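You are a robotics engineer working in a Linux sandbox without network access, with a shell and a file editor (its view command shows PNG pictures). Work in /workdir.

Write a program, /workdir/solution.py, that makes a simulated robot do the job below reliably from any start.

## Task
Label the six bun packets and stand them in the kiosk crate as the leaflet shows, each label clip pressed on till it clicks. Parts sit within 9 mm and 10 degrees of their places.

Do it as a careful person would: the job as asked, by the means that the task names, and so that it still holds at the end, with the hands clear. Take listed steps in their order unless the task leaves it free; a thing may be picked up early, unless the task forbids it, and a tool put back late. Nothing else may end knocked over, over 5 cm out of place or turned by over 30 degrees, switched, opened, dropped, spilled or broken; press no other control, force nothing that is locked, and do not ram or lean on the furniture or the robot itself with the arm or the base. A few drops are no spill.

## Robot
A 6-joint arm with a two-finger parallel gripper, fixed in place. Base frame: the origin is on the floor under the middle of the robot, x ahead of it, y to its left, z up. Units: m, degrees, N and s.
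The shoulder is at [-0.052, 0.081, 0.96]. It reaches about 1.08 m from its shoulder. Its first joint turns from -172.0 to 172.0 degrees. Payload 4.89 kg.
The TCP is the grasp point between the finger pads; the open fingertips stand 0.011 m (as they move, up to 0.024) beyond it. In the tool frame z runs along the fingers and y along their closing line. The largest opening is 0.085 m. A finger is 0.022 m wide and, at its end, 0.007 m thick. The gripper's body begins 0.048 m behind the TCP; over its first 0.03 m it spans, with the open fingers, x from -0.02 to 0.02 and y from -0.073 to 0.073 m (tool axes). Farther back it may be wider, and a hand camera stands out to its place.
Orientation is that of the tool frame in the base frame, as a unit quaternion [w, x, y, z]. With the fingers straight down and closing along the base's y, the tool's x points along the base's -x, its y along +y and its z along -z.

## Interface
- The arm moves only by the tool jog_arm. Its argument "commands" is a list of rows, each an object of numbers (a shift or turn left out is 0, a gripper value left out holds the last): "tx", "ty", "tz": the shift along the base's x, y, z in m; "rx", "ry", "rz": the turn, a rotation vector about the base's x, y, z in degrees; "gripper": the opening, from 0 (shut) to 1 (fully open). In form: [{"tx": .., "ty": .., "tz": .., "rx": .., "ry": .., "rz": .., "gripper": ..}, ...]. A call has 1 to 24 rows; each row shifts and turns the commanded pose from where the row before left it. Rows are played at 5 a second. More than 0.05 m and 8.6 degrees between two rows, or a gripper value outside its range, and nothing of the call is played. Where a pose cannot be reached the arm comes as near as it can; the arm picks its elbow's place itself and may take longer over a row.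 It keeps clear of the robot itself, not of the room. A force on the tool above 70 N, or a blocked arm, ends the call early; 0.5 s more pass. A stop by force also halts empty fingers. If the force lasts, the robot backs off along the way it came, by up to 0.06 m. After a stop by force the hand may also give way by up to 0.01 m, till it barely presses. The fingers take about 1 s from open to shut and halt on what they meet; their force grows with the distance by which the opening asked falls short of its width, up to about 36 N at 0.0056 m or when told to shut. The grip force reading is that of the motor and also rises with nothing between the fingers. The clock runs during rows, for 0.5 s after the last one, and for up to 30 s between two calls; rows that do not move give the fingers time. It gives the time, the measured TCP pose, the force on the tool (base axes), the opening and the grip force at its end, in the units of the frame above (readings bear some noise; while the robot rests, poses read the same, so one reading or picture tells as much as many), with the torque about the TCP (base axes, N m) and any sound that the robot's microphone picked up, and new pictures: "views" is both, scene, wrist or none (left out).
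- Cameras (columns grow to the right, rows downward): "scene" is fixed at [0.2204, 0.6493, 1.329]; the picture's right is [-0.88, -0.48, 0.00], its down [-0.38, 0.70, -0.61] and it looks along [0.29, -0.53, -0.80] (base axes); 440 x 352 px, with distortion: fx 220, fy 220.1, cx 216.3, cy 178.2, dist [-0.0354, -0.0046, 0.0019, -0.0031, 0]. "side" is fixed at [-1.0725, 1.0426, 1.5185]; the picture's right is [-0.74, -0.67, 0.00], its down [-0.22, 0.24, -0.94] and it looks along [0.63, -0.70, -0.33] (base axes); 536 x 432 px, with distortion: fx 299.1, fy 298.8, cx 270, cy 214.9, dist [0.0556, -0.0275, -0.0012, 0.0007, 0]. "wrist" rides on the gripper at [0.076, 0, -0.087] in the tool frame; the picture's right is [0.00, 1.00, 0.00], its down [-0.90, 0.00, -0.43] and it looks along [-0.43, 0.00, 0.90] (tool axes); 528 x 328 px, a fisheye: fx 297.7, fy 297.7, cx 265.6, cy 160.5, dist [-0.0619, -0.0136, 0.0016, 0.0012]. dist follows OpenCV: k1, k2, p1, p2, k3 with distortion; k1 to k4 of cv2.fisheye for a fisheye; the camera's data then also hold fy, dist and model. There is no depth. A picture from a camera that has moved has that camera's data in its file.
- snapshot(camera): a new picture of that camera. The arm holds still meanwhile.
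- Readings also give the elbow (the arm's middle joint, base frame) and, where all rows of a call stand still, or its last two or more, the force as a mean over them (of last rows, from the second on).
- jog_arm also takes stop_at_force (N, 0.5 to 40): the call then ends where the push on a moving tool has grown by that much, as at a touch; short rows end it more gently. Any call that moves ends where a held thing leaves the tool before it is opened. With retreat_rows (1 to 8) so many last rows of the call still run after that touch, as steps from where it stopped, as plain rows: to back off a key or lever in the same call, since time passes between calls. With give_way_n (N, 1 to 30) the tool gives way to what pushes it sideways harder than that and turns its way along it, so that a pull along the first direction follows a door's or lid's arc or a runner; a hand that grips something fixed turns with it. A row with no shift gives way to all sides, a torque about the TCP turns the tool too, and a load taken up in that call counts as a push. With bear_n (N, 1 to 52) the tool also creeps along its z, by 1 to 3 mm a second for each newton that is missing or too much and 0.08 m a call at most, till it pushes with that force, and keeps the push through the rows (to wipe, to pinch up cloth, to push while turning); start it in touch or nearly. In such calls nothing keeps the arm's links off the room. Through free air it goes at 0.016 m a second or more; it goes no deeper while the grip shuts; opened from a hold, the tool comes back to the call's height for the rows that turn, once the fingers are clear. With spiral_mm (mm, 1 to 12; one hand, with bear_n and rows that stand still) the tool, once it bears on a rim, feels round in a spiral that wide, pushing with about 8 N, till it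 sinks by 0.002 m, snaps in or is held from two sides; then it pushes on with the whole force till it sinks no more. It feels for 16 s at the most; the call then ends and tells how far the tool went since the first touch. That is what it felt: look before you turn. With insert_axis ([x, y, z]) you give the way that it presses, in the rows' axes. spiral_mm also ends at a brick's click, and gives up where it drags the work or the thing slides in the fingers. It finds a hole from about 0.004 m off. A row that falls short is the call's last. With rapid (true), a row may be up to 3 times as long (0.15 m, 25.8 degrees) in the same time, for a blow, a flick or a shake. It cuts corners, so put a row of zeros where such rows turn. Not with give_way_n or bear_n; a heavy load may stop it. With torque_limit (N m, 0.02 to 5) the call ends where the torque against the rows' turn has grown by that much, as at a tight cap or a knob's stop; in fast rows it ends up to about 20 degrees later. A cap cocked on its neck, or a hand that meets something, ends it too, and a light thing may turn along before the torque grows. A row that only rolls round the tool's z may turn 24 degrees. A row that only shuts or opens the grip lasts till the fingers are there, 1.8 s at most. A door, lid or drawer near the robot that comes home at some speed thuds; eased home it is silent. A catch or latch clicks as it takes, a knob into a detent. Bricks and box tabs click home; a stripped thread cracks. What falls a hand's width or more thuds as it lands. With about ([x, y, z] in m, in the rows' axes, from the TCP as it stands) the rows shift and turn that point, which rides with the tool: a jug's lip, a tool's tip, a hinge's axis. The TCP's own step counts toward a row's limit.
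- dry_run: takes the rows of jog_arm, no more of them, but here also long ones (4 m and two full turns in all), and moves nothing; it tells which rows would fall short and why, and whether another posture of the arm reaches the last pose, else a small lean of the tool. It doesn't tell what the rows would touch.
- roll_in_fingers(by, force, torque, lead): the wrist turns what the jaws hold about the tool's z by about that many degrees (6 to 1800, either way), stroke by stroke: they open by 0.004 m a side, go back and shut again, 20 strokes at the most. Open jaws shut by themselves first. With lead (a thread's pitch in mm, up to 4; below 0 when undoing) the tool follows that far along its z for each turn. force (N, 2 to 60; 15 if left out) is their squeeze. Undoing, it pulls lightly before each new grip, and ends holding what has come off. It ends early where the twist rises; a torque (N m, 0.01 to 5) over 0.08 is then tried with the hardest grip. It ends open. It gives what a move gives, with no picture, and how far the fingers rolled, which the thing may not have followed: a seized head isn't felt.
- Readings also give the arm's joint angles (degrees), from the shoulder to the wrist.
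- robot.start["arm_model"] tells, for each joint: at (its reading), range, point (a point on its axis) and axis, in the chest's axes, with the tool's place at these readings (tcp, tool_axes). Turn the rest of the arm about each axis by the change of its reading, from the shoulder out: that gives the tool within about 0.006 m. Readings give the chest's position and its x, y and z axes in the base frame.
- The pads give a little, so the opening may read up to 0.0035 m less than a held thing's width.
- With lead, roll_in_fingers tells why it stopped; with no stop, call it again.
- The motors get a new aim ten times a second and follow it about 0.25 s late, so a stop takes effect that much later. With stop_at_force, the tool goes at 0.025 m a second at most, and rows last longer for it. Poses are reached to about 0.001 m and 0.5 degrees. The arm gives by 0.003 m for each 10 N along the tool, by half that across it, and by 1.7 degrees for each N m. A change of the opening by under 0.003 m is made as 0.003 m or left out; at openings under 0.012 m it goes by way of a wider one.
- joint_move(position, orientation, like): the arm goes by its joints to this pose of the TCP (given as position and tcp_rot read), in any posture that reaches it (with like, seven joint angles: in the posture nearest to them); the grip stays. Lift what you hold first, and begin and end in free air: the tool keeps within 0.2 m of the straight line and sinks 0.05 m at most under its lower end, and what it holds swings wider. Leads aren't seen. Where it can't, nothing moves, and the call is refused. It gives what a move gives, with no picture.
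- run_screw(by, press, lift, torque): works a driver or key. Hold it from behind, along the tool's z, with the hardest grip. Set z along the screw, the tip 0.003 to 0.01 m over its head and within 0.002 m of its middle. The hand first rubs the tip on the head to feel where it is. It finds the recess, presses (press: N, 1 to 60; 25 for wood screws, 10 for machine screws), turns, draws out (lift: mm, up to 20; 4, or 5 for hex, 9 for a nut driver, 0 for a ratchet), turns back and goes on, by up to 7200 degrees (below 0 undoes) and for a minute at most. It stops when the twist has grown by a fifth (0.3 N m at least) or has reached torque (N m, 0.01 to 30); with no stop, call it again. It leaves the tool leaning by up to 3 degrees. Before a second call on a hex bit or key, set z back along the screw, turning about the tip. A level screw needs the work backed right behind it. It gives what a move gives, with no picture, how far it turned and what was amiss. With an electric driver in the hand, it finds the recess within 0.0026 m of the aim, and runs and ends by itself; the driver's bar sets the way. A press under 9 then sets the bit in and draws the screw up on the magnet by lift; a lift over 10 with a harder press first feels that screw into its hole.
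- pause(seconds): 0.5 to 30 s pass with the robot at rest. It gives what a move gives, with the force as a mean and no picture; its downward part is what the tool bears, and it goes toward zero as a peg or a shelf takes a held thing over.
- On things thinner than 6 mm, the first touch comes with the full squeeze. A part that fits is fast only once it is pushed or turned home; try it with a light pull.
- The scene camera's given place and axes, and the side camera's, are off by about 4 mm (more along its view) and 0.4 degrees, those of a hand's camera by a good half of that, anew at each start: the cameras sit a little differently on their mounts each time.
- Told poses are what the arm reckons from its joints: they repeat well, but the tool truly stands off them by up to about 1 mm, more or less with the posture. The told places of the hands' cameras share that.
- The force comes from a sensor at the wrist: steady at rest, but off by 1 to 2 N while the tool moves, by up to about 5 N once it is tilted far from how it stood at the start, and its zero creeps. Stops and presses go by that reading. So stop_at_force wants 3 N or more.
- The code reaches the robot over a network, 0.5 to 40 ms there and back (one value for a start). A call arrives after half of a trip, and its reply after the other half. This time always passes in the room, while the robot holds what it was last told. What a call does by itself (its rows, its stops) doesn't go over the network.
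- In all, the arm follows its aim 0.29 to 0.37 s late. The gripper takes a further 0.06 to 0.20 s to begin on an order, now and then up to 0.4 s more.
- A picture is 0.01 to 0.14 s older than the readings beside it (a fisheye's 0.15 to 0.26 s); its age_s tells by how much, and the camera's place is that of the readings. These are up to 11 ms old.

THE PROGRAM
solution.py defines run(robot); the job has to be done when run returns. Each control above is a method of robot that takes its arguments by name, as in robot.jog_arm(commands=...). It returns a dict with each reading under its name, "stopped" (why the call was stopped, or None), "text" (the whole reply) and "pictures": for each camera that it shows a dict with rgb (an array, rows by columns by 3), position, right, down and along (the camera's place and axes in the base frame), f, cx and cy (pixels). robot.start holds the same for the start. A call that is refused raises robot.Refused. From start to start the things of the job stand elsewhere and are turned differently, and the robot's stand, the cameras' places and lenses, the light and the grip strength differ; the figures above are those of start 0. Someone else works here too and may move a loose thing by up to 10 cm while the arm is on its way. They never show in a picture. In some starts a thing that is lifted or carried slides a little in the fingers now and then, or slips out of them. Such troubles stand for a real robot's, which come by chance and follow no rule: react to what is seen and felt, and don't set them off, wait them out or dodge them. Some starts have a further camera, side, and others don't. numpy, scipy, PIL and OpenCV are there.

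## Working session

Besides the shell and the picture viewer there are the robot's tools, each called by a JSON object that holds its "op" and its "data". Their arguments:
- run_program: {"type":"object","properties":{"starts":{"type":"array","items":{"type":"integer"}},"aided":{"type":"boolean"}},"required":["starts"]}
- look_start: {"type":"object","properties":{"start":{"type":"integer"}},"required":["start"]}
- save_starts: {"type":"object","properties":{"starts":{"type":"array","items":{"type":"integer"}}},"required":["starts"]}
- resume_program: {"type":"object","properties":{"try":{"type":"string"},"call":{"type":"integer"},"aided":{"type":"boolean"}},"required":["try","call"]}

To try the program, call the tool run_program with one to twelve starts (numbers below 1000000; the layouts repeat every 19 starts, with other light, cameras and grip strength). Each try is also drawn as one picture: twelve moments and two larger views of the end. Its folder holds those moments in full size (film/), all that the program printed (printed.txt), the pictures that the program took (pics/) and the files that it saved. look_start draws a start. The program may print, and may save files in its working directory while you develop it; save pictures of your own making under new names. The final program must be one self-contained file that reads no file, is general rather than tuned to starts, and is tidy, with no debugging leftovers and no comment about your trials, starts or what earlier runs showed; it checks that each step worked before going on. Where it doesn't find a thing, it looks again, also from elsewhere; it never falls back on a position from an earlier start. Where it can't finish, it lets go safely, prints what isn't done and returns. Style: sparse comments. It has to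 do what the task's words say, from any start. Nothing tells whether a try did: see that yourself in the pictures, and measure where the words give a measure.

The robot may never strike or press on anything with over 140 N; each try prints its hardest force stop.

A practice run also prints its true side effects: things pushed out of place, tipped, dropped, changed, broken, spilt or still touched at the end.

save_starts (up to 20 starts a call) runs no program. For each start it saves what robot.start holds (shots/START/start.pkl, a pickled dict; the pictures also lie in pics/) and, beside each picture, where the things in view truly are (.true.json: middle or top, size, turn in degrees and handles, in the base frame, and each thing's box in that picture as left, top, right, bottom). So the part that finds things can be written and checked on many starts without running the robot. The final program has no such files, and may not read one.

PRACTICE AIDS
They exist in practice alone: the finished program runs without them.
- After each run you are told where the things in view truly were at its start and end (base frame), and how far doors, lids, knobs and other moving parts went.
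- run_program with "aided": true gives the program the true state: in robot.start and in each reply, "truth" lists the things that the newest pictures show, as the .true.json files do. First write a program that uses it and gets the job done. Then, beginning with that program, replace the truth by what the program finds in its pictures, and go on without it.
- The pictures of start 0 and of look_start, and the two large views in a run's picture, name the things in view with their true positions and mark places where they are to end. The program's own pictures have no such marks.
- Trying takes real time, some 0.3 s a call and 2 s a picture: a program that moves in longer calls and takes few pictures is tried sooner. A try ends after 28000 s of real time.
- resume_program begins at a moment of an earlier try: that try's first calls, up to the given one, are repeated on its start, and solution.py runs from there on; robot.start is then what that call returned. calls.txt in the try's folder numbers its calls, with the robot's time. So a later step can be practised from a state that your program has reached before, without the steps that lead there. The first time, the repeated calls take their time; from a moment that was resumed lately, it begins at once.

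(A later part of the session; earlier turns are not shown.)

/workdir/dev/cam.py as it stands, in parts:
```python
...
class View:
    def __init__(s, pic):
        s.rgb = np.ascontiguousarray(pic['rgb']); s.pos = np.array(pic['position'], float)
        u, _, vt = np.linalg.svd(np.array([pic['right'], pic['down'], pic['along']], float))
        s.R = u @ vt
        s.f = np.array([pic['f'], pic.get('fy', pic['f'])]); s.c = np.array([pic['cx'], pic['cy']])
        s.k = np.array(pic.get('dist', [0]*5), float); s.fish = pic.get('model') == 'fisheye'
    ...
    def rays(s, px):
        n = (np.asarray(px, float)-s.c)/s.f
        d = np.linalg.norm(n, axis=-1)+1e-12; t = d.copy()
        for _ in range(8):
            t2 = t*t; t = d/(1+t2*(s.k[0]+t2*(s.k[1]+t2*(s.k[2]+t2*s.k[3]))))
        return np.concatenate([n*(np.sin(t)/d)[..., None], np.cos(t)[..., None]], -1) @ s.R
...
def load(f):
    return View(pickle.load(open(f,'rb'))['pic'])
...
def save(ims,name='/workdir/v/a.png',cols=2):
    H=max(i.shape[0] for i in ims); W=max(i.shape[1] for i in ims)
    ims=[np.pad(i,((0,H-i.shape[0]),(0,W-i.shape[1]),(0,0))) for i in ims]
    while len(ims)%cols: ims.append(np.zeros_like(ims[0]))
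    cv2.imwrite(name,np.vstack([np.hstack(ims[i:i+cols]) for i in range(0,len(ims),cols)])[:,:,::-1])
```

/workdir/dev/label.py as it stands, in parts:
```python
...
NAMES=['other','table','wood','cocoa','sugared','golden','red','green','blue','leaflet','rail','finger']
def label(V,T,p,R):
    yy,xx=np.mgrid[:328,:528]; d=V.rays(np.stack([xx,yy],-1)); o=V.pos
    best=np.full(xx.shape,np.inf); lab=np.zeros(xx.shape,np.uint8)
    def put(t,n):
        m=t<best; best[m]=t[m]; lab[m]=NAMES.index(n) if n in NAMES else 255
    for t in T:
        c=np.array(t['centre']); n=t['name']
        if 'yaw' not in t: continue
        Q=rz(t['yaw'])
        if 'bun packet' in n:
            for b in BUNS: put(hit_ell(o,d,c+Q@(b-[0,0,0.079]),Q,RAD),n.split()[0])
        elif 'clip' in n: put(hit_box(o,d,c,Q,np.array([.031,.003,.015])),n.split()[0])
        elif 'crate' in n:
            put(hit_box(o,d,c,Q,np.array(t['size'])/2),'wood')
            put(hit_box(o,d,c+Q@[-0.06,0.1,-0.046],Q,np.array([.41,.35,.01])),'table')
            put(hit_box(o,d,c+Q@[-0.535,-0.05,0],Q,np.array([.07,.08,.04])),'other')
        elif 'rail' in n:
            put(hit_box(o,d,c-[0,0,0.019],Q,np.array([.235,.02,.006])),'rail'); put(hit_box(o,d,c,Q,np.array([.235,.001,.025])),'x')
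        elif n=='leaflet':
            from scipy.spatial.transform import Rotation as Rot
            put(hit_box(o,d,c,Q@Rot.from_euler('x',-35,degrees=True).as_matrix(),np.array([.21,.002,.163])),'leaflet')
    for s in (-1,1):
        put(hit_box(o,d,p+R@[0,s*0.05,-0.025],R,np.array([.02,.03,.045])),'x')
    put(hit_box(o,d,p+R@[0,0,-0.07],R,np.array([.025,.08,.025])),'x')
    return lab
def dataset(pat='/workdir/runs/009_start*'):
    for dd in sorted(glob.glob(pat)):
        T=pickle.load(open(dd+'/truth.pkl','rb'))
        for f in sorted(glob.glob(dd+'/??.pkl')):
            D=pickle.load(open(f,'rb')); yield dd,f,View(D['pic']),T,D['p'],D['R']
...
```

View /workdir/v/a.png

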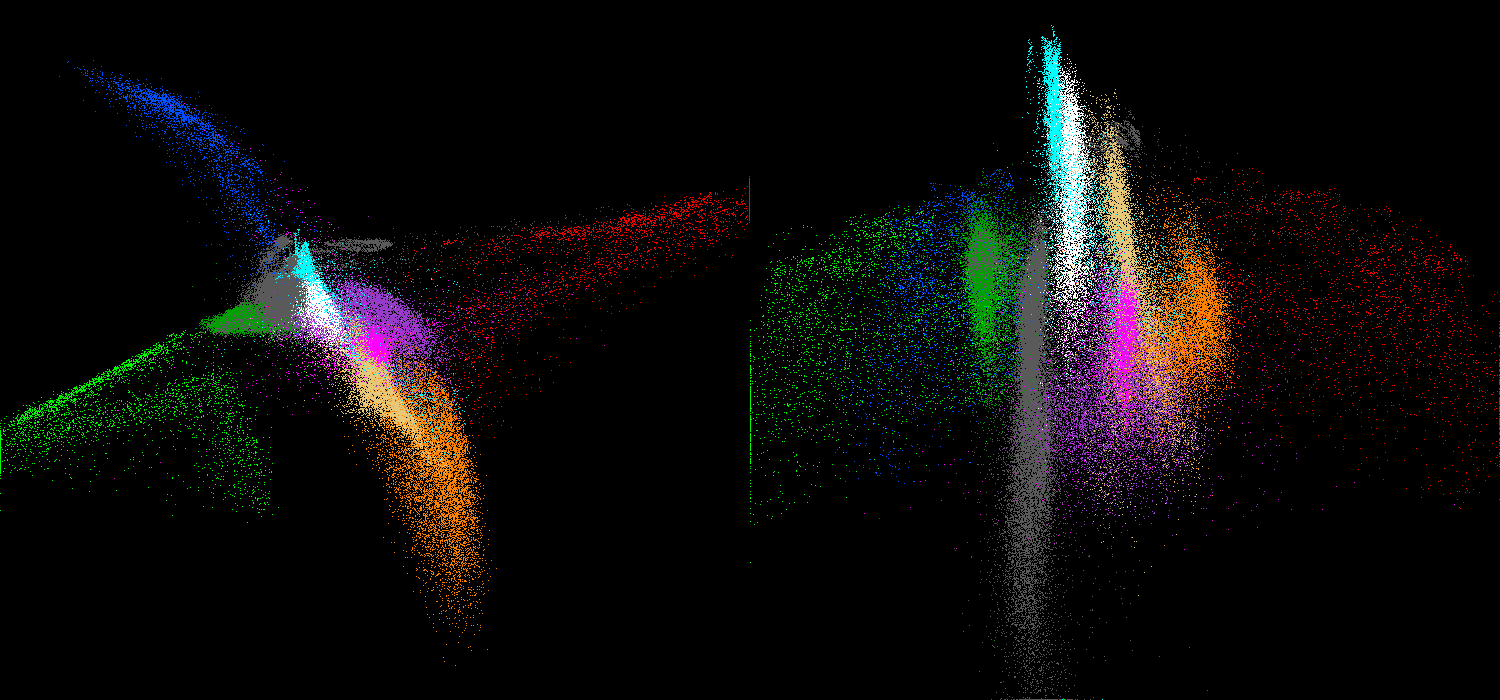

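```bash
cd /workdir; cat > dev/t6.py <<'EOF'
import pickle,numpy as np
from label import NAMES
X,Y=pickle.load(open('xy.pkl','rb')); X=X.astype(float); nu=6
def logt(x,m,C):
    d=x-m; q=((d@np.linalg.inv(C))*d).sum(1); return -0.5*np.log(np.linalg.det(C))-(nu+3)/2*np.log1p(q/nu),q
def fit(x,ms):
    ms=[np.array(m,float) for m in ms]; Cs=[np.diag([.05,.05,.3])**2 for m in ms]; ws=np.ones(len(ms))
    for it in range(25):
        L=[logt(x,m,C) for m,C in zip(ms,Cs)]; P=np.exp([l[0] for l in L])*ws[:,None]; P/=P.sum(0)
        for k in range(len(ms)):
            w=P[k]*(nu+3)/(nu+L[k][1]); ms[k]=w@x/w.sum(); d=x-ms[k]; Cs[k]=(d.T*w)@d/P[k].sum()+np.diag([.012,.012,.05])**2
        ws=P.mean(1)
    return list(zip(ms,Cs,ws))
a,b,l=X.T
sets={'table':(Y==1),'grey':(Y==0)&(a>0.06)&(a<0.24),'paper':(Y==9)&(a<0.26)&(b>0.1),'pink':(Y==0)&(a>0.28)&(b>0.15),'wood':Y==2,'cocoa':(Y==3)&(a>0.22),'sugared':Y==4,'golden':Y==5,'red':(Y==6)&(a>0.6),'green':(Y==7)&(a<-0.15),'blue':(Y==8)&(b>0.35),'rail':(Y==10)&(a>0.3)}
for n,m in sets.items():
    x=X[m][::3]
    for mu,C,w in fit(x,[[.13,.1,-1.3],[.13,.06,-.2]] if n=='grey' else [np.median(x,0)]):
        s=np.sqrt(np.diag(C)); r=C/np.outer(s,s)
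        print("    ('%s', (%.2f, %.2f, %.2f), (%.3f, %.3f, %.2f), (%.2f, %.2f, %.2f)),"%(n,*mu,*s,r[0,1],r[0,2],r[1,2]), '#',round(w,2))
EOF
cd dev; python3 t6.py
```

```text
    ('table', (0.00, 0.00, -0.01), (0.038, 0.022, 0.17), (0.16, -0.12, 0.02)), # 1.0
    ('grey', (0.14, 0.12, -0.97), (0.036, 0.057, 0.56), (0.17, 0.29, 0.49)), # 0.38
    ('grey', (0.13, 0.04, -0.34), (0.024, 0.032, 0.28), (0.39, 0.16, 0.36)), # 0.62
    ('paper', (0.20, 0.17, 0.76), (0.018, 0.028, 0.18), (-0.17, -0.23, 0.20)), # 1.0
    ('pink', (0.39, 0.25, 0.63), (0.077, 0.024, 0.11), (0.18, -0.27, 0.10)), # 1.0
    ('wood', (0.41, -0.21, 0.00), (0.055, 0.094, 0.39), (-0.81, -0.60, 0.68)), # 1.0
    ('cocoa', (0.40, -0.01, -0.57), (0.086, 0.073, 0.24), (-0.36, -0.01, 0.43)), # 1.0
    ('sugared', (0.25, 0.04, 0.41), (0.028, 0.049, 0.31), (-0.48, -0.11, 0.60)), # 1.0
    ('golden', (0.57, -0.47, -0.28), (0.074, 0.182, 0.22), (-0.57, 0.22, 0.10)), # 1.0
    ('red', (1.06, 0.23, -0.19), (0.235, 0.149, 0.30), (0.79, -0.32, 0.16)), # 1.0
    ('green', (-0.43, -0.28, -0.24), (0.155, 0.102, 0.33), (0.73, 0.50, 0.85)), # 1.0
    ('blue', (-0.14, 0.64, -0.05), (0.110, 0.105, 0.31), (-0.86, 0.44, -0.19)), # 1.0
    ('rail', (0.40, -0.09, -0.33), (0.029, 0.034, 0.17), (-0.07, 0.02, -0.05)), # 1.0
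```

```bash
mkdir -p /workdir/src; cd /workdir; cat > src/a_head.py <<'EOF'
"""Stands six bun packets in the kiosk crate and presses a label clip onto each.

Frames: a packet's origin is the middle of its foot, a clip's the middle of its top, the
crate's the middle of its underside. x runs along the thing, z up; the crate's y points back.
"""
import itertools

import cv2
import numpy as np
from scipy import ndimage
from scipy.optimize import least_squares
from scipy.spatial.transform import Rotation

X, Y, Z = np.eye(3)

# The leaflet's steps in their order: buns, clip colour, the row's y in the crate.
ORDER = (('cocoa', 'blue', 0.072), ('sugared', 'green', 0.0), ('golden', 'red', -0.072))
COLUMNS = (0.069, -0.069)
BUN_KINDS = tuple(step[0] for step in ORDER)
CLIP_KINDS = tuple(step[1] for step in ORDER)

TABLE_GUESS = 0.74
CRATE_RIM, CRATE_FLOOR = 0.072, 0.008
PACKET_TOP = 0.158
CLIP_ON_RAIL = 0.052
FULL_OPENING = 0.085
LENS = np.array([0.076, 0.0, -0.087])


class Trouble(Exception):
    """A step did not work out."""


# ---------------------------------------------------------------- geometry

def unit(v):
    v = np.asarray(v, float)
    return v / (np.linalg.norm(v, axis=-1, keepdims=True) + 1e-12)


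def turn(axis, degrees):
    return Rotation.from_rotvec(np.radians(degrees) * unit(axis)).as_matrix()


def bearing(v):
    return np.degrees(np.arctan2(v[1], v[0]))


def direction(degrees):
    return turn(Z, degrees)[:, 0]


def wrap(degrees, period=360):
    return (degrees + period / 2) % period - period / 2


class Pose:
    def __init__(self, p=(0, 0, 0), R=np.eye(3)):
        self.p, self.R = np.array(p, float), np.array(R, float)

    def __matmul__(self, other):
        return Pose(self(other.p), self.R @ other.R)

    def __call__(self, points):
        return np.asarray(points, float) @ self.R.T + self.p

    def local(self, points):
        return (np.asarray(points, float) - self.p) @ self.R

    def inv(self):
        return Pose(-self.p @ self.R, self.R.T)

    def shifted(self, offset):
        return Pose(self.p + offset, self.R)

    def nudged(self, step):
        """Shifted by step[:3] and turned by the rotation vector step[3:], in its own axes."""
        return self @ Pose(step[:3], Rotation.from_rotvec(step[3:]).as_matrix())

    def turn_to(self, other):
        return Rotation.from_matrix(other.R @ self.R.T).as_rotvec()

    def toward(self, other, share):
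        rest = Rotation.from_rotvec(share * self.turn_to(other)).as_matrix()
        return Pose(self.p + share * (other.p - self.p), rest @ self.R)

    @property
    def yaw(self):
        return bearing(self.R[:, 0])

    @property
    def tilt(self):
        return np.degrees(np.arccos(np.clip(self.R[2, 2], -1, 1)))


def upright(p, yaw):
    return Pose(p, turn(Z, yaw))


def hand_axes(heading, pitch=0.0, roll=0.0):
    """Fingers down, camera looking toward the heading; pitch swings the fingertips that way."""
    return turn(Z, heading) @ turn(Y, -pitch) @ turn(X, roll) @ np.diag([-1.0, 1.0, -1.0])


def box(xs, ys, zs):
    return np.array(list(itertools.product(xs, ys, zs)), float)


def bun(centre):
    k = np.arange(160) + 0.5
    height = 1 - 2 * k / len(k)
    ring, angle = np.sqrt(1 - height ** 2), k * np.pi * (3 - np.sqrt(5))
    ball = np.stack([ring * np.cos(angle), ring * np.sin(angle), height], 1)
    return centre + np.sign(ball) * np.abs(ball) ** BUN_ROUNDNESS * BUN_RADII


def clip_leg(side):
    return np.array([(x, side * y, z) for x in (-0.031, 0.031)
                     for y, z in ((0.0, 0.0), (0.0027, 0.0), (0.0038, -0.03), (0.005, -0.03))])


BUN_RADII, BUN_ROUNDNESS = np.array([0.0255, 0.018, 0.027]), 0.9
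BUN_CENTRES = box((-0.027, 0.027), (0,), (0.029, 0.084))
PACKET_LOOK = [bun(c) for c in BUN_CENTRES]
PACKET_BULK = [box((-0.057, 0.057), (-0.021, 0.021), (0, 0.112)),
               box((-0.054, 0.054), (-0.011, 0.011), (0.112, 0.125)),
               box((-0.052, 0.052), (-0.002, 0.002), (0.125, PACKET_TOP))]
CLIP_SHAPE = [clip_leg(-1), clip_leg(1)]
CRATE_SHAPE = (
    [box((s * 0.133, s * 0.145), (-0.108, 0.108), (0, CRATE_RIM)) for s in (-1, 1)]
    + [box((-0.145, 0.145), (s * 0.1, s * 0.108), (0, CRATE_RIM)) for s in (-1, 1)]
    + [box((-0.133, 0.133), (s * 0.0285, s * 0.0435), (0, 0.043)) for s in (-1, 1)]
    + [box((-0.005, 0.005), (-0.1, 0.1), (0, 0.043)),
       box((-0.145, 0.145), (-0.108, 0.108), (0, CRATE_FLOOR))])
RAIL_SHAPE = [box((-0.235, 0.235), (-0.02, 0.02), (0, 0.012))]


class Thing:
    """A kind (its colour class), a pose, and convex parts: those that show and those that touch."""

    def __init__(self, kind, pose, look=None, bulk=None):
        self.kind, self.pose = kind, pose
        self.look = look or (PACKET_LOOK if kind in BUN_KINDS else CLIP_SHAPE)
        self.bulk = bulk or (PACKET_BULK if kind in BUN_KINDS else self.look)

    def at(self, pose):
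        return Thing(self.kind, pose, self.look, self.bulk)

    @property
    def middle(self):
        return self.pose(np.vstack(self.look).mean(0))


def fingertip(opening):
    return np.sqrt(0.0571 ** 2 - (opening / 2 - 0.0049) ** 2) - 0.032


def finger_shape(opening):
    half, tip = opening / 2, fingertip(opening)
    parts = [box((-0.02, 0.02), (-0.073, 0.073), (-0.08, -0.048))]
    for s in (-1, 1):
        parts.append(box((-0.011, 0.011), (s * half, s * (half + 0.013)), (tip - 0.04, tip)))
        parts.append(np.vstack([
            box((-0.016, 0.016), (s * (half + 0.002), s * (half + 0.022)), (tip - 0.03,)),
            box((-0.02, 0.02), (s * (half + 0.002), s * (half + 0.034)), (tip - 0.052,)),
            box((-0.02, 0.02), (s * 0.008, s * 0.07), (-0.06,))]))
    return parts


EOF
cat > src/b_vision.py <<'EOF'
# ---------------------------------------------------------------- pictures

# log(R/G), log(B/G) and log brightness relative to the table top: mean, spread, correlations.
COLOURS = (
    ('table', (0.00, 0.00, -0.01), (0.045, 0.025, 0.20), (0.16, -0.12, 0.02)),
    ('grey', (0.14, 0.12, -0.97), (0.036, 0.057, 0.56), (0.17, 0.29, 0.49)),
    ('grey', (0.13, 0.04, -0.34), (0.028, 0.032, 0.28), (0.39, 0.16, 0.36)),
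    ('paper', (0.20, 0.17, 0.70), (0.020, 0.028, 0.22), (-0.17, -0.23, 0.20)),
    ('paper', (0.39, 0.25, 0.63), (0.077, 0.024, 0.11), (0.18, -0.27, 0.10)),
    ('wood', (0.41, -0.21, 0.00), (0.055, 0.094, 0.39), (-0.81, -0.60, 0.68)),
    ('cocoa', (0.40, -0.01, -0.57), (0.086, 0.073, 0.24), (-0.36, -0.01, 0.43)),
    ('sugared', (0.25, 0.04, 0.41), (0.030, 0.049, 0.31), (-0.48, -0.11, 0.60)),
    ('golden', (0.57, -0.47, -0.28), (0.074, 0.182, 0.22), (-0.57, 0.22, 0.10)),
    ('red', (1.06, 0.23, -0.19), (0.235, 0.149, 0.30), (0.79, -0.32, 0.16)),
    ('green', (-0.43, -0.28, -0.24), (0.155, 0.102, 0.33), (0.73, 0.50, 0.85)),
    ('blue', (-0.14, 0.64, -0.05), (0.110, 0.105, 0.31), (-0.86, 0.44, -0.19)),
)


def colour_features(rgb):
    logs = np.log(cv2.GaussianBlur(rgb.astype(np.float32), (0, 0), 0.8) + 10)
    red, green, blue = np.moveaxis(logs, -1, 0)
    return np.stack([red - green, blue - green, logs.mean(-1)], -1)


def table_colour(features):
    a, b, light = np.moveaxis(features, -1, 0)
    greenish = (a < -0.09) & (a > -0.42) & (b < -0.08) & (b > -0.45) & (light > 4.15)
    return np.median(features[greenish], 0) if greenish.mean() > 0.03 else None


def classify(features):
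    odds = {}
    for name, mean, spread, (ab, al, bl) in COLOURS:
        cov = np.outer(spread, spread) * np.array([[1, ab, al], [ab, 1, bl], [al, bl, 1]])
        root = np.linalg.cholesky(np.linalg.inv(cov)).astype(np.float32)
        distance = (((features - np.float32(mean)) @ root) ** 2).sum(-1)
        odds[name] = odds.get(name, 0) + np.prod(np.diag(root)) * (1 + distance / 6) ** -4.5
    total = sum(odds.values())
    return {name: (value / total).astype(np.float32) for name, value in odds.items()}


def outline(points, eye, rays):
    """Angle by which each ray passes outside the convex hull of the points (negative inside)."""
    sights = unit(points - eye)
    axis = unit(sights.mean(0))
    plane = np.linalg.svd(axis[None])[2][1:]
    flat = sights @ plane.T / np.maximum(sights @ axis, 0.02)[:, None]
    ring = sights[cv2.convexHull(flat.astype(np.float32), returnPoints=False)[:, 0]]
    normals = np.cross(ring, np.roll(ring, -1, 0))
    normals = unit(normals[np.linalg.norm(normals, axis=1) > 2e-4])
    return (rays @ (normals * -np.sign(normals @ axis)[:, None]).T).max(-1)


def silhouette(thing, eye, rays):
    return np.min([outline(thing.pose(part), eye, rays) for part in thing.look], 0)


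def entry(pose, part, eye, rays):
    """Distance along each ray to the part's bounding box."""
    start, along = pose.local(eye), rays @ pose.R + 1e-12
    return np.minimum((part.min(0) - start) / along, (part.max(0) - start) / along).max(-1)


class Lens:
    """The hand camera's fisheye, and what is learnt about its mounting and colour cast."""

    def __init__(self, picture):
        self.f = np.array([picture['f'], picture.get('fy', picture['f'])])
        self.c = np.array([picture['cx'], picture['cy']])
        self.k = np.append(np.asarray(picture['dist'], float)[3::-1], 1.0)
        self.size = np.array(picture['rgb'].shape[1::-1])
        flat = (np.dstack(np.meshgrid(*map(np.arange, self.size))) - self.c) / self.f
        angle = radius = np.linalg.norm(flat, axis=-1, keepdims=True) + 1e-9
        for _ in range(12):
            angle = radius / np.polyval(self.k, angle ** 2)
        self.rays = np.dstack([flat / radius * np.sin(angle), np.cos(angle)])
        self.lit = radius[..., 0] < 0.95
        self.mount = Pose()
        self.cast = np.float32([-0.22, -0.23, 4.7])

    def project(self, points):
        radius = np.hypot(points[..., 0], points[..., 1]) + 1e-12
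        angle = np.minimum(np.arctan2(radius, points[..., 2]), 1.5)
        scale = angle * np.polyval(self.k, angle ** 2) / radius
        return points[..., :2] * scale[..., None] * self.f + self.c


class View:
    def __init__(self, picture, lens, hand, opening):
        u, _, vt = np.linalg.svd(np.array([picture[k] for k in ('right', 'down', 'along')]).T)
        self.told, self.lens, self.hand = Pose(picture['position'], u @ vt), lens, hand
        self.rgb = np.asarray(picture['rgb'])
        features = colour_features(self.rgb)
        cast = table_colour(features)
        if cast is not None:
            lens.cast = cast
        self.chance = classify(features - lens.cast)
        self.clear = lens.lit.copy()
        corners = [self.project(hand(dense(part))) for part in finger_shape(opening)]
        fingers = np.zeros(self.clear.shape, np.uint8)
        for pixels in corners:
            cv2.fillConvexPoly(fingers, cv2.convexHull(pixels.round().astype(np.int32)), 1)
        self.clear &= cv2.dilate(fingers, np.ones((7, 7), np.uint8)) == 0

    @property
    def camera(self):
        return self.told @ self.lens.mount

    def project(self, points):
        return self.lens.project(self.camera.local(points))

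    def sample(self, image, points):
        pixels = self.project(points)
        return ndimage.map_coordinates(image.astype(np.float32), [pixels[..., 1], pixels[..., 0]], order=1)

    def hidden(self, things, rays, depths, kind=None):
        """Rays that meet one of the things before their depth, or any thing of the given kind."""
        eye = self.camera.p
        out = np.zeros(len(rays), bool)
        for thing in things:
            for part in thing.look:
                points = thing.pose(part)
                axis = unit(points.mean(0) - eye)
                near = np.flatnonzero(rays @ axis > (unit(points - eye) @ axis).min() - 0.01)
                if len(near):
                    covers = outline(points, eye, rays[near]) < 2.5 / self.lens.f[0]
                    before = entry(thing.pose, part, eye, rays[near]) < depths[near]
                    out[near] |= covers & (before | (thing.kind == kind))
        return out


def dense(part):
    return np.vstack([part, ((part[:, None] + part[None]) / 2).reshape(-1, 3)])


# ---------------------------------------------------------------- fitting things to pictures

class Patch:
    """The pixels of one view in and around a thing that nothing else hides."""

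    def __init__(self, view, thing, others, margin, stride):
        camera, self.f = view.camera, view.lens.f[0]
        pixels = view.project(thing.pose(np.vstack(thing.look)))
        low = np.clip(pixels.min(0) - margin - 3, 0, view.lens.size).astype(int)
        high = np.clip(pixels.max(0) + margin + 3, 0, view.lens.size).astype(int)
        window = np.s_[low[1]:high[1]:stride, low[0]:high[0]:stride]
        clear = view.clear[window]
        seen = cv2.morphologyEx(view.chance[thing.kind], cv2.MORPH_CLOSE, np.ones((3, 3), np.uint8))
        self.eye, self.stride = camera.p, stride
        self.rays, self.seen = view.lens.rays[window][clear] @ camera.R.T, seen[window][clear]
        if len(self.seen):
            self.keep(self.distance(thing) < margin)
        centres = np.array([thing.pose(part.mean(0)) for part in thing.look]) - self.eye
        depths = np.linalg.norm(centres, axis=1)[np.argmax(self.rays @ unit(centres).T, 1)]
        self.keep(~view.hidden(others, self.rays, depths, thing.kind))

    def keep(self, chosen):
        self.rays, self.seen = self.rays[chosen], self.seen[chosen]

    def distance(self, thing):
        return silhouette(thing, self.eye, self.rays) * self.f


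def patches(thing, views, others, margin, stride):
    found = (Patch(view, thing, others, margin, stride) for view in views)
    return [patch for patch in found if len(patch.seen) * stride ** 2 > 150]


# How far each of x, y, z (m) and the turns about them (rad) may move in a fit; 0 holds it.
STANDING = (0.02, 0.02, 0, 0, 0, 0.5)
LEANING = (0.02, 0.02, 0.004, 0.1, 0.05, 0.3)
IN_FINGERS = (0.02, 0, 0.02, 0, 0.3, 0)
ANY_WAY = (0.03, 0.03, 0.03, 0.6, 0.6, 0.6)


def fit(thing, views, others, freedom, blurs=(4.0, 2.0, 1.0)):
    """Moves the thing till its silhouette covers the pixels of its colour in all views."""
    basis = np.diag(freedom)[np.flatnonzero(freedom)]
    state = np.zeros(len(basis) + 1)

    def posed(values):
        return thing.at(thing.pose.nudged(values[:-1] @ basis))

    for blur in blurs:
        parts = patches(posed(state), views, others, 3 + 4 * blur, 1 + int(blur / 1.5))
        for part in parts:
            part.keep(part.distance(posed(state)) > -3 - 4 * blur)
        parts = [part for part in parts if len(part.seen)]
        if not parts:
            break
        seen = np.concatenate([part.seen for part in parts])

        def distances(values):
            return np.concatenate([part.distance(posed(values)) for part in parts]) - values[-1]

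        for _ in range(6):
            distance = distances(state)
            slopes = np.array([distances(state + 0.01 * e) - distance for e in np.eye(len(state))]) / 0.01
            model = 1 / (1 + np.exp(np.clip(1.5 * distance / blur, -30, 30)))
            jacobian = slopes * (-1.5 / blur * model * (1 - model))
            stiffness = np.diag([2.0] * len(basis) + [10.0])
            step = np.linalg.solve(jacobian @ jacobian.T + stiffness, jacobian @ (seen - model) - stiffness @ state)
            state = state + step
            if np.abs(step[:-1]).max() < 0.004:
                break
    return posed(state)


def agreement(thing, views, others):
    """How well the silhouette matches its colour (0 to 1), and how many pixels of it show."""
    inner, outer = [np.zeros(0)], [np.zeros(0)]
    for patch in patches(thing, views, others, 7, 1):
        distance = patch.distance(thing)
        inner.append(patch.seen[distance < -1.5])
        outer.append(patch.seen[distance > 2.5])
    inner, outer = np.concatenate(inner), np.concatenate(outer)
    if len(inner) < 40:
        return 0.0, 0
    return max(0.0, inner.mean() - outer.sum() / (len(outer) + 20)), len(inner)


def evidence(views, kind, points, others=()):
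    """Mean chance that the views show the colour at the points."""
    flat = points.reshape(-1, 3)
    total, weight = np.zeros(len(flat)), np.full(len(flat), 0.3)
    for view in views:
        sights = flat - view.camera.p
        shows = view.sample(view.clear, flat)
        shows[view.hidden(others, unit(sights), np.linalg.norm(sights, axis=1) - 0.015, kind)] = 0
        total += shows * view.sample(cv2.GaussianBlur(view.chance[kind], (0, 0), 2), flat)
        weight += shows
    return (total / weight).reshape(points.shape[:-1])


def peaks(score, size, count):
    tops = np.argwhere((score == ndimage.maximum_filter(score, size)) & (score > 0))
    return [tuple(t) for t in sorted(tops, key=lambda t: -score[tuple(t)])[:count]]


def level_grid(frame, xs, ys, z, step):
    x, y = np.meshgrid(np.arange(*xs, step), np.arange(*ys, step), indexing='ij')
    return frame(np.stack([x, y, np.full_like(x, z)], -1))


# ---------------------------------------------------------------- the crate

# Bright top faces of the rim and dividers: the axis they run along, offset, width, half length, height.
CRATE_STRIPS = (
    [(1, s * 0.139, 0.012, 0.092, CRATE_RIM) for s in (-1, 1)]
    + [(0, s * 0.104, 0.008, 0.13, CRATE_RIM) for s in (-1, 1)]
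    + [(0, s * 0.036, 0.015, 0.12, 0.043) for s in (-1, 1)]
    + [(1, 0.0, 0.01, 0.09, 0.043)])


def spot_crate(views):
    """The crate's rough pose: a wooden box of its size with table around it."""
    grid = level_grid(Pose(), (-0.8, 1.3), (-1.2, 1.3), TABLE_GUESS + 0.05, 0.01)
    wood = ndimage.uniform_filter(evidence(views, 'wood', grid), 19)
    around = ndimage.uniform_filter(evidence(views, 'table', grid), 55)
    best = peaks(wood * np.minimum(around, 0.15), 30, 1)
    if not best or wood[best[0]] < 0.5:
        return None
    centre = grid[best[0]] - 0.05 * Z
    solid = [box((-0.145, 0.145), (-0.108, 0.108), (0, CRATE_RIM))]
    tries = [fit(Thing('wood', upright(centre, yaw), solid), views, [], (0.05, 0.05, 0, 0, 0, 0.5), (8, 5, 3))
             for yaw in (0, 45, 90, 135)]
    scores = [agreement(crate, views, [])[0] for crate in tries]
    if max(scores) < 0.55:
        return None
    pose = tries[int(np.argmax(scores))].pose
    return upright(pose.p, pose.yaw + (180 if pose.R[:, 1] @ pose.p < 0 else 0))


def strip_middles(view, pose, others, reach):
    """Points on the crate's strips, their sideways direction, and the pixels where their middles show."""
    light = np.log(cv2.GaussianBlur(view.rgb[..., 0].astype(np.float32), (0, 0), 0.7) + 10)
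    step, found = 0.00025, []
    for along, offset, width, half, height in CRATE_STRIPS:
        side = np.eye(3)[1 - along]
        line = np.linspace(-half, half, 18)[:, None] * np.eye(3)[along] + offset * side + height * Z
        shifts = np.arange(-reach - width / 2, reach + width / 2 + step / 2, step)
        across = pose(line[:, None] + shifts[:, None] * side)
        slope = ndimage.gaussian_filter1d(view.sample(light, across), 2, axis=1, order=1) / step
        gap = int(round(width / step))
        rise, fall = np.maximum(slope[:, :-gap], 0), np.maximum(-slope[:, gap:], 0)
        score = np.sqrt((rise + 4) * (fall + 4))
        best = score.argmax(1)
        sights = pose(line) - view.camera.p
        depths = np.linalg.norm(sights, axis=1) - 0.012
        good = (view.sample(view.clear, across).min(1) > 0.99) & (score.max(1) > 22)
        good &= ~view.hidden([*others, Thing('wood', pose, CRATE_SHAPE[:4])], unit(sights), depths)
        middles = line + (shifts[best] + width / 2)[:, None] * side
        found.append((line[good], np.tile(side, (good.sum(), 1)), view.project(pose(middles[good]))))
    return [np.vstack(column) for column in zip(*found)]


def fit_crate(pose, views, others=(), calibrate=False):
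    """Refines the crate's pose; with views from several sides also the camera's mounting."""
    lens = views[0].lens
    spread = np.array([0.05, 0.05, 0.02, 0.2] + [0.0015] * 3 + [0.003] * 3)
    if not calibrate:
        spread = np.array([0.05, 0.05, 1e-5, 0.2])
    misses = np.zeros(0)
    for reach in (0.012, 0.007, 0.004, 0.003):
        marks = [strip_middles(view, pose, others, reach) for view in views]
        across = []
        for view, (points, sides, _) in zip(views, marks):
            along = unit(view.project(pose(points + 0.001 * np.cross(Z, sides))) - view.project(pose(points)))
            across.append(along[:, ::-1] * (1, -1))

        def unpack(values):
            v = values * spread
            return pose.nudged([*v[:3], 0, 0, v[3]]), Pose().nudged(v[4:]) if calibrate else lens.mount

        def residuals(values):
            crate, mount = unpack(values)
            errors = [((lens.project((view.told @ mount).local(crate(points))) - pixels) * normal).sum(1)
                      for view, (points, _, pixels), normal in zip(views, marks, across)]
            return np.concatenate(errors + [values])

        result = least_squares(residuals, np.zeros(len(spread)), loss='cauchy', f_scale=100 * reach + 0.2)
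        pose, lens.mount = unpack(result.x)
        misses = np.abs(result.fun[:-len(spread)])
    return pose, int((misses < 1.0).sum()), len(misses)


EOF
cat > dev/L.py <<'EOF'
import glob,pickle,time
src=''.join(open(f).read() for f in sorted(glob.glob('/workdir/src/*.py')))
open('/workdir/dev/_all.py','w').write(src)
from _all import *
import _all as S
from cam import save
np.set_printoptions(precision=4,suppress=True,linewidth=160)
def loadset(dd):
    T=pickle.load(open(dd+'/truth.pkl','rb')); V={}; lens=None
    for f in sorted(glob.glob(dd+'/??.pkl')):
        D=pickle.load(open(f,'rb')); lens=lens or Lens(D['pic']); n=f[-6:-4]
        V[n]=(D,)
    op=0.085
    for n in sorted(V,key=lambda n:('fcsrp'.index(n[0]),n)):
        D=V[n][0]
        if n[0]=='p': op=0.0425 if D['R'][2,2]<-0.99 else 0.085
        V[n]=View(D['pic'],lens,Pose(D['p'],D['R']),op)
    return T,V,lens
def things(T):
    out=[]
    for t in T:
        n=t['name']; c=np.array(t['centre'])
        if 'bun packet' in n: out.append(Thing(n.split()[0],upright([*c[:2],0.74],t['yaw'])))
        elif 'clip' in n: out.append(Thing(n.split()[0],upright(c+0.015*Z,t['yaw'])))
        elif 'crate' in n: out.append(Thing('wood',upright([*c[:2],0.74],t['yaw']),CRATE_SHAPE))
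        elif 'rail' in n: out.append(Thing('cocoa',upright([*c[:2],0.74],t['yaw']),RAIL_SHAPE,RAIL_SHAPE))
    return out
def draw(v,ths,sc=1,col=(255,0,255),mask=True):
    im=v.rgb.copy()
    if mask: im[~v.clear]=im[~v.clear]//2+np.uint8([0,0,90])
    im=cv2.resize(im,None,fx=sc,fy=sc,interpolation=cv2.INTER_CUBIC)
    for t in ths:
        for part in t.look:
            P=t.pose(part if len(part)>20 else dense(part))
            if v.camera.local(P)[:,2].min()<0.01: continue
            px=(v.project(P)+0.5)*sc-0.5
            cv2.polylines(im,[cv2.convexHull((px*16).astype(np.int32))],True,col,1,cv2.LINE_AA,4)
    return im[::-1,::-1].copy()
EOF
cat > dev/t7.py <<'EOF'
from L import *
for i in range(10):
    T,V,lens=loadset(f'/workdir/runs/009_start{i}'); th=things(T); cr=[t for t in th if t.kind=='wood'][0].pose
    t0=time.time(); p=spot_crate([V['f0'],V['f1']]); t1=time.time()
    if p is None: print(i,None); continue
    e=lambda p:(np.round(cr.local(p.p)*1000,1),round(p.yaw-cr.yaw,2))
    q=fit_crate(p,[V['c0']]); 
    r=fit_crate(q[0],[V[n] for n in ('c0','c1','c2','s0','s1','r0')],calibrate=True)
    print(i,*e(p),'|',*e(q[0]),q[1:],'|',*e(r[0]),r[1:],np.round(lens.mount.p*1000,1),np.round(Rotation.from_matrix(lens.mount.R).as_rotvec(degrees=True),2),round(t1-t0,1),round(time.time()-t1,1))
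save([draw(V[n],th,1.5) for n in ('c0','p4','p1','r0')])
EOF
cd dev; python3 t7.py
```

```text
0 [-1409.3   131.6     0. ] 89.89 | [-1409.3   131.6     0. ] 89.89 (0, 0) | [-1409.3   131.6     0. ] 89.89 (0, 0) [0. 0. 0.] [0. 0. 0.] 0.1 0.3
1 [-1406.8   141.5     0. ] 92.48 | [-1406.8   141.5     0. ] 92.48 (0, 0) | [-1406.8   141.5     0. ] 92.48 (0, 0) [0. 0. 0.] [0. 0. 0.] 0.1 0.2
2 [-1388.8   117.5     0. ] 101.62 | [-1388.8   117.5     0. ] 101.62 (0, 0) | [-1388.8   117.5     0. ] 101.62 (0, 0) [0. 0. 0.] [0. 0. 0.] 0.1 0.2
3 [-1398.8   139.      0. ] 92.57 | [-1398.8   139.      0. ] 92.57 (0, 0) | [-1398.8   139.      0. ] 92.57 (0, 0) [0. 0. 0.] [0. 0. 0.] 0.1 0.2
4 [-1.   3.4  0. ] -0.42 | [-1.7 -4.3 -0. ] 0.02 (77, 122) | [-0.2  0.3 -1. ] -0.02 (609, 623) [-0.5  3.3 -2.7] [-0.1  -0.06 -0.01] 0.2 0.4
5 [ 1.2 11.7  0. ] 0.38 | [ 0.6 -2.4 -0. ] -0.34 (82, 123) | [-0.1 -1.  -3.1] 0.0 (619, 635) [ 0.8  0.7 -2.2] [ 0.06 -0.02 -0.37] 0.2 0.4
6 [1.8 4.1 0. ] -0.23 | [ 0.9 -2.4 -0. ] 0.27 (103, 120) | [ 0.7  0.3 -2.1] -0.11 (586, 594) [ 0.  -0.2 -0.4] [-0.21 -0.02  0.31] 0.2 0.4
7 [-1391.7   119.6     0. ] 98.04 | [-1391.7   119.6     0. ] 98.04 (0, 0) | [-1391.7   119.6     0. ] 98.04 (0, 0) [0. 0. 0.] [0. 0. 0.] 0.1 0.2
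8 [-0.8  2.   0. ] 0.1 | [-1.3 -3.2  0. ] -0.04 (108, 124) | [ 0.4 -0.9 -3.6] -0.0 (616, 633) [-0.8 -0.1  6.3] [ 0.04 -0.17 -0.08] 0.2 0.4
9 [4.1 7.1 0. ] -0.19 | [ 1.5 -2.9 -0. ] -0.05 (123, 124) | [ 0.4 -1.7 -2. ] -0.03 (580, 591) [0.8 0.1 0.4] [-0.01  0.06 -0.01] 0.2 0.4
```

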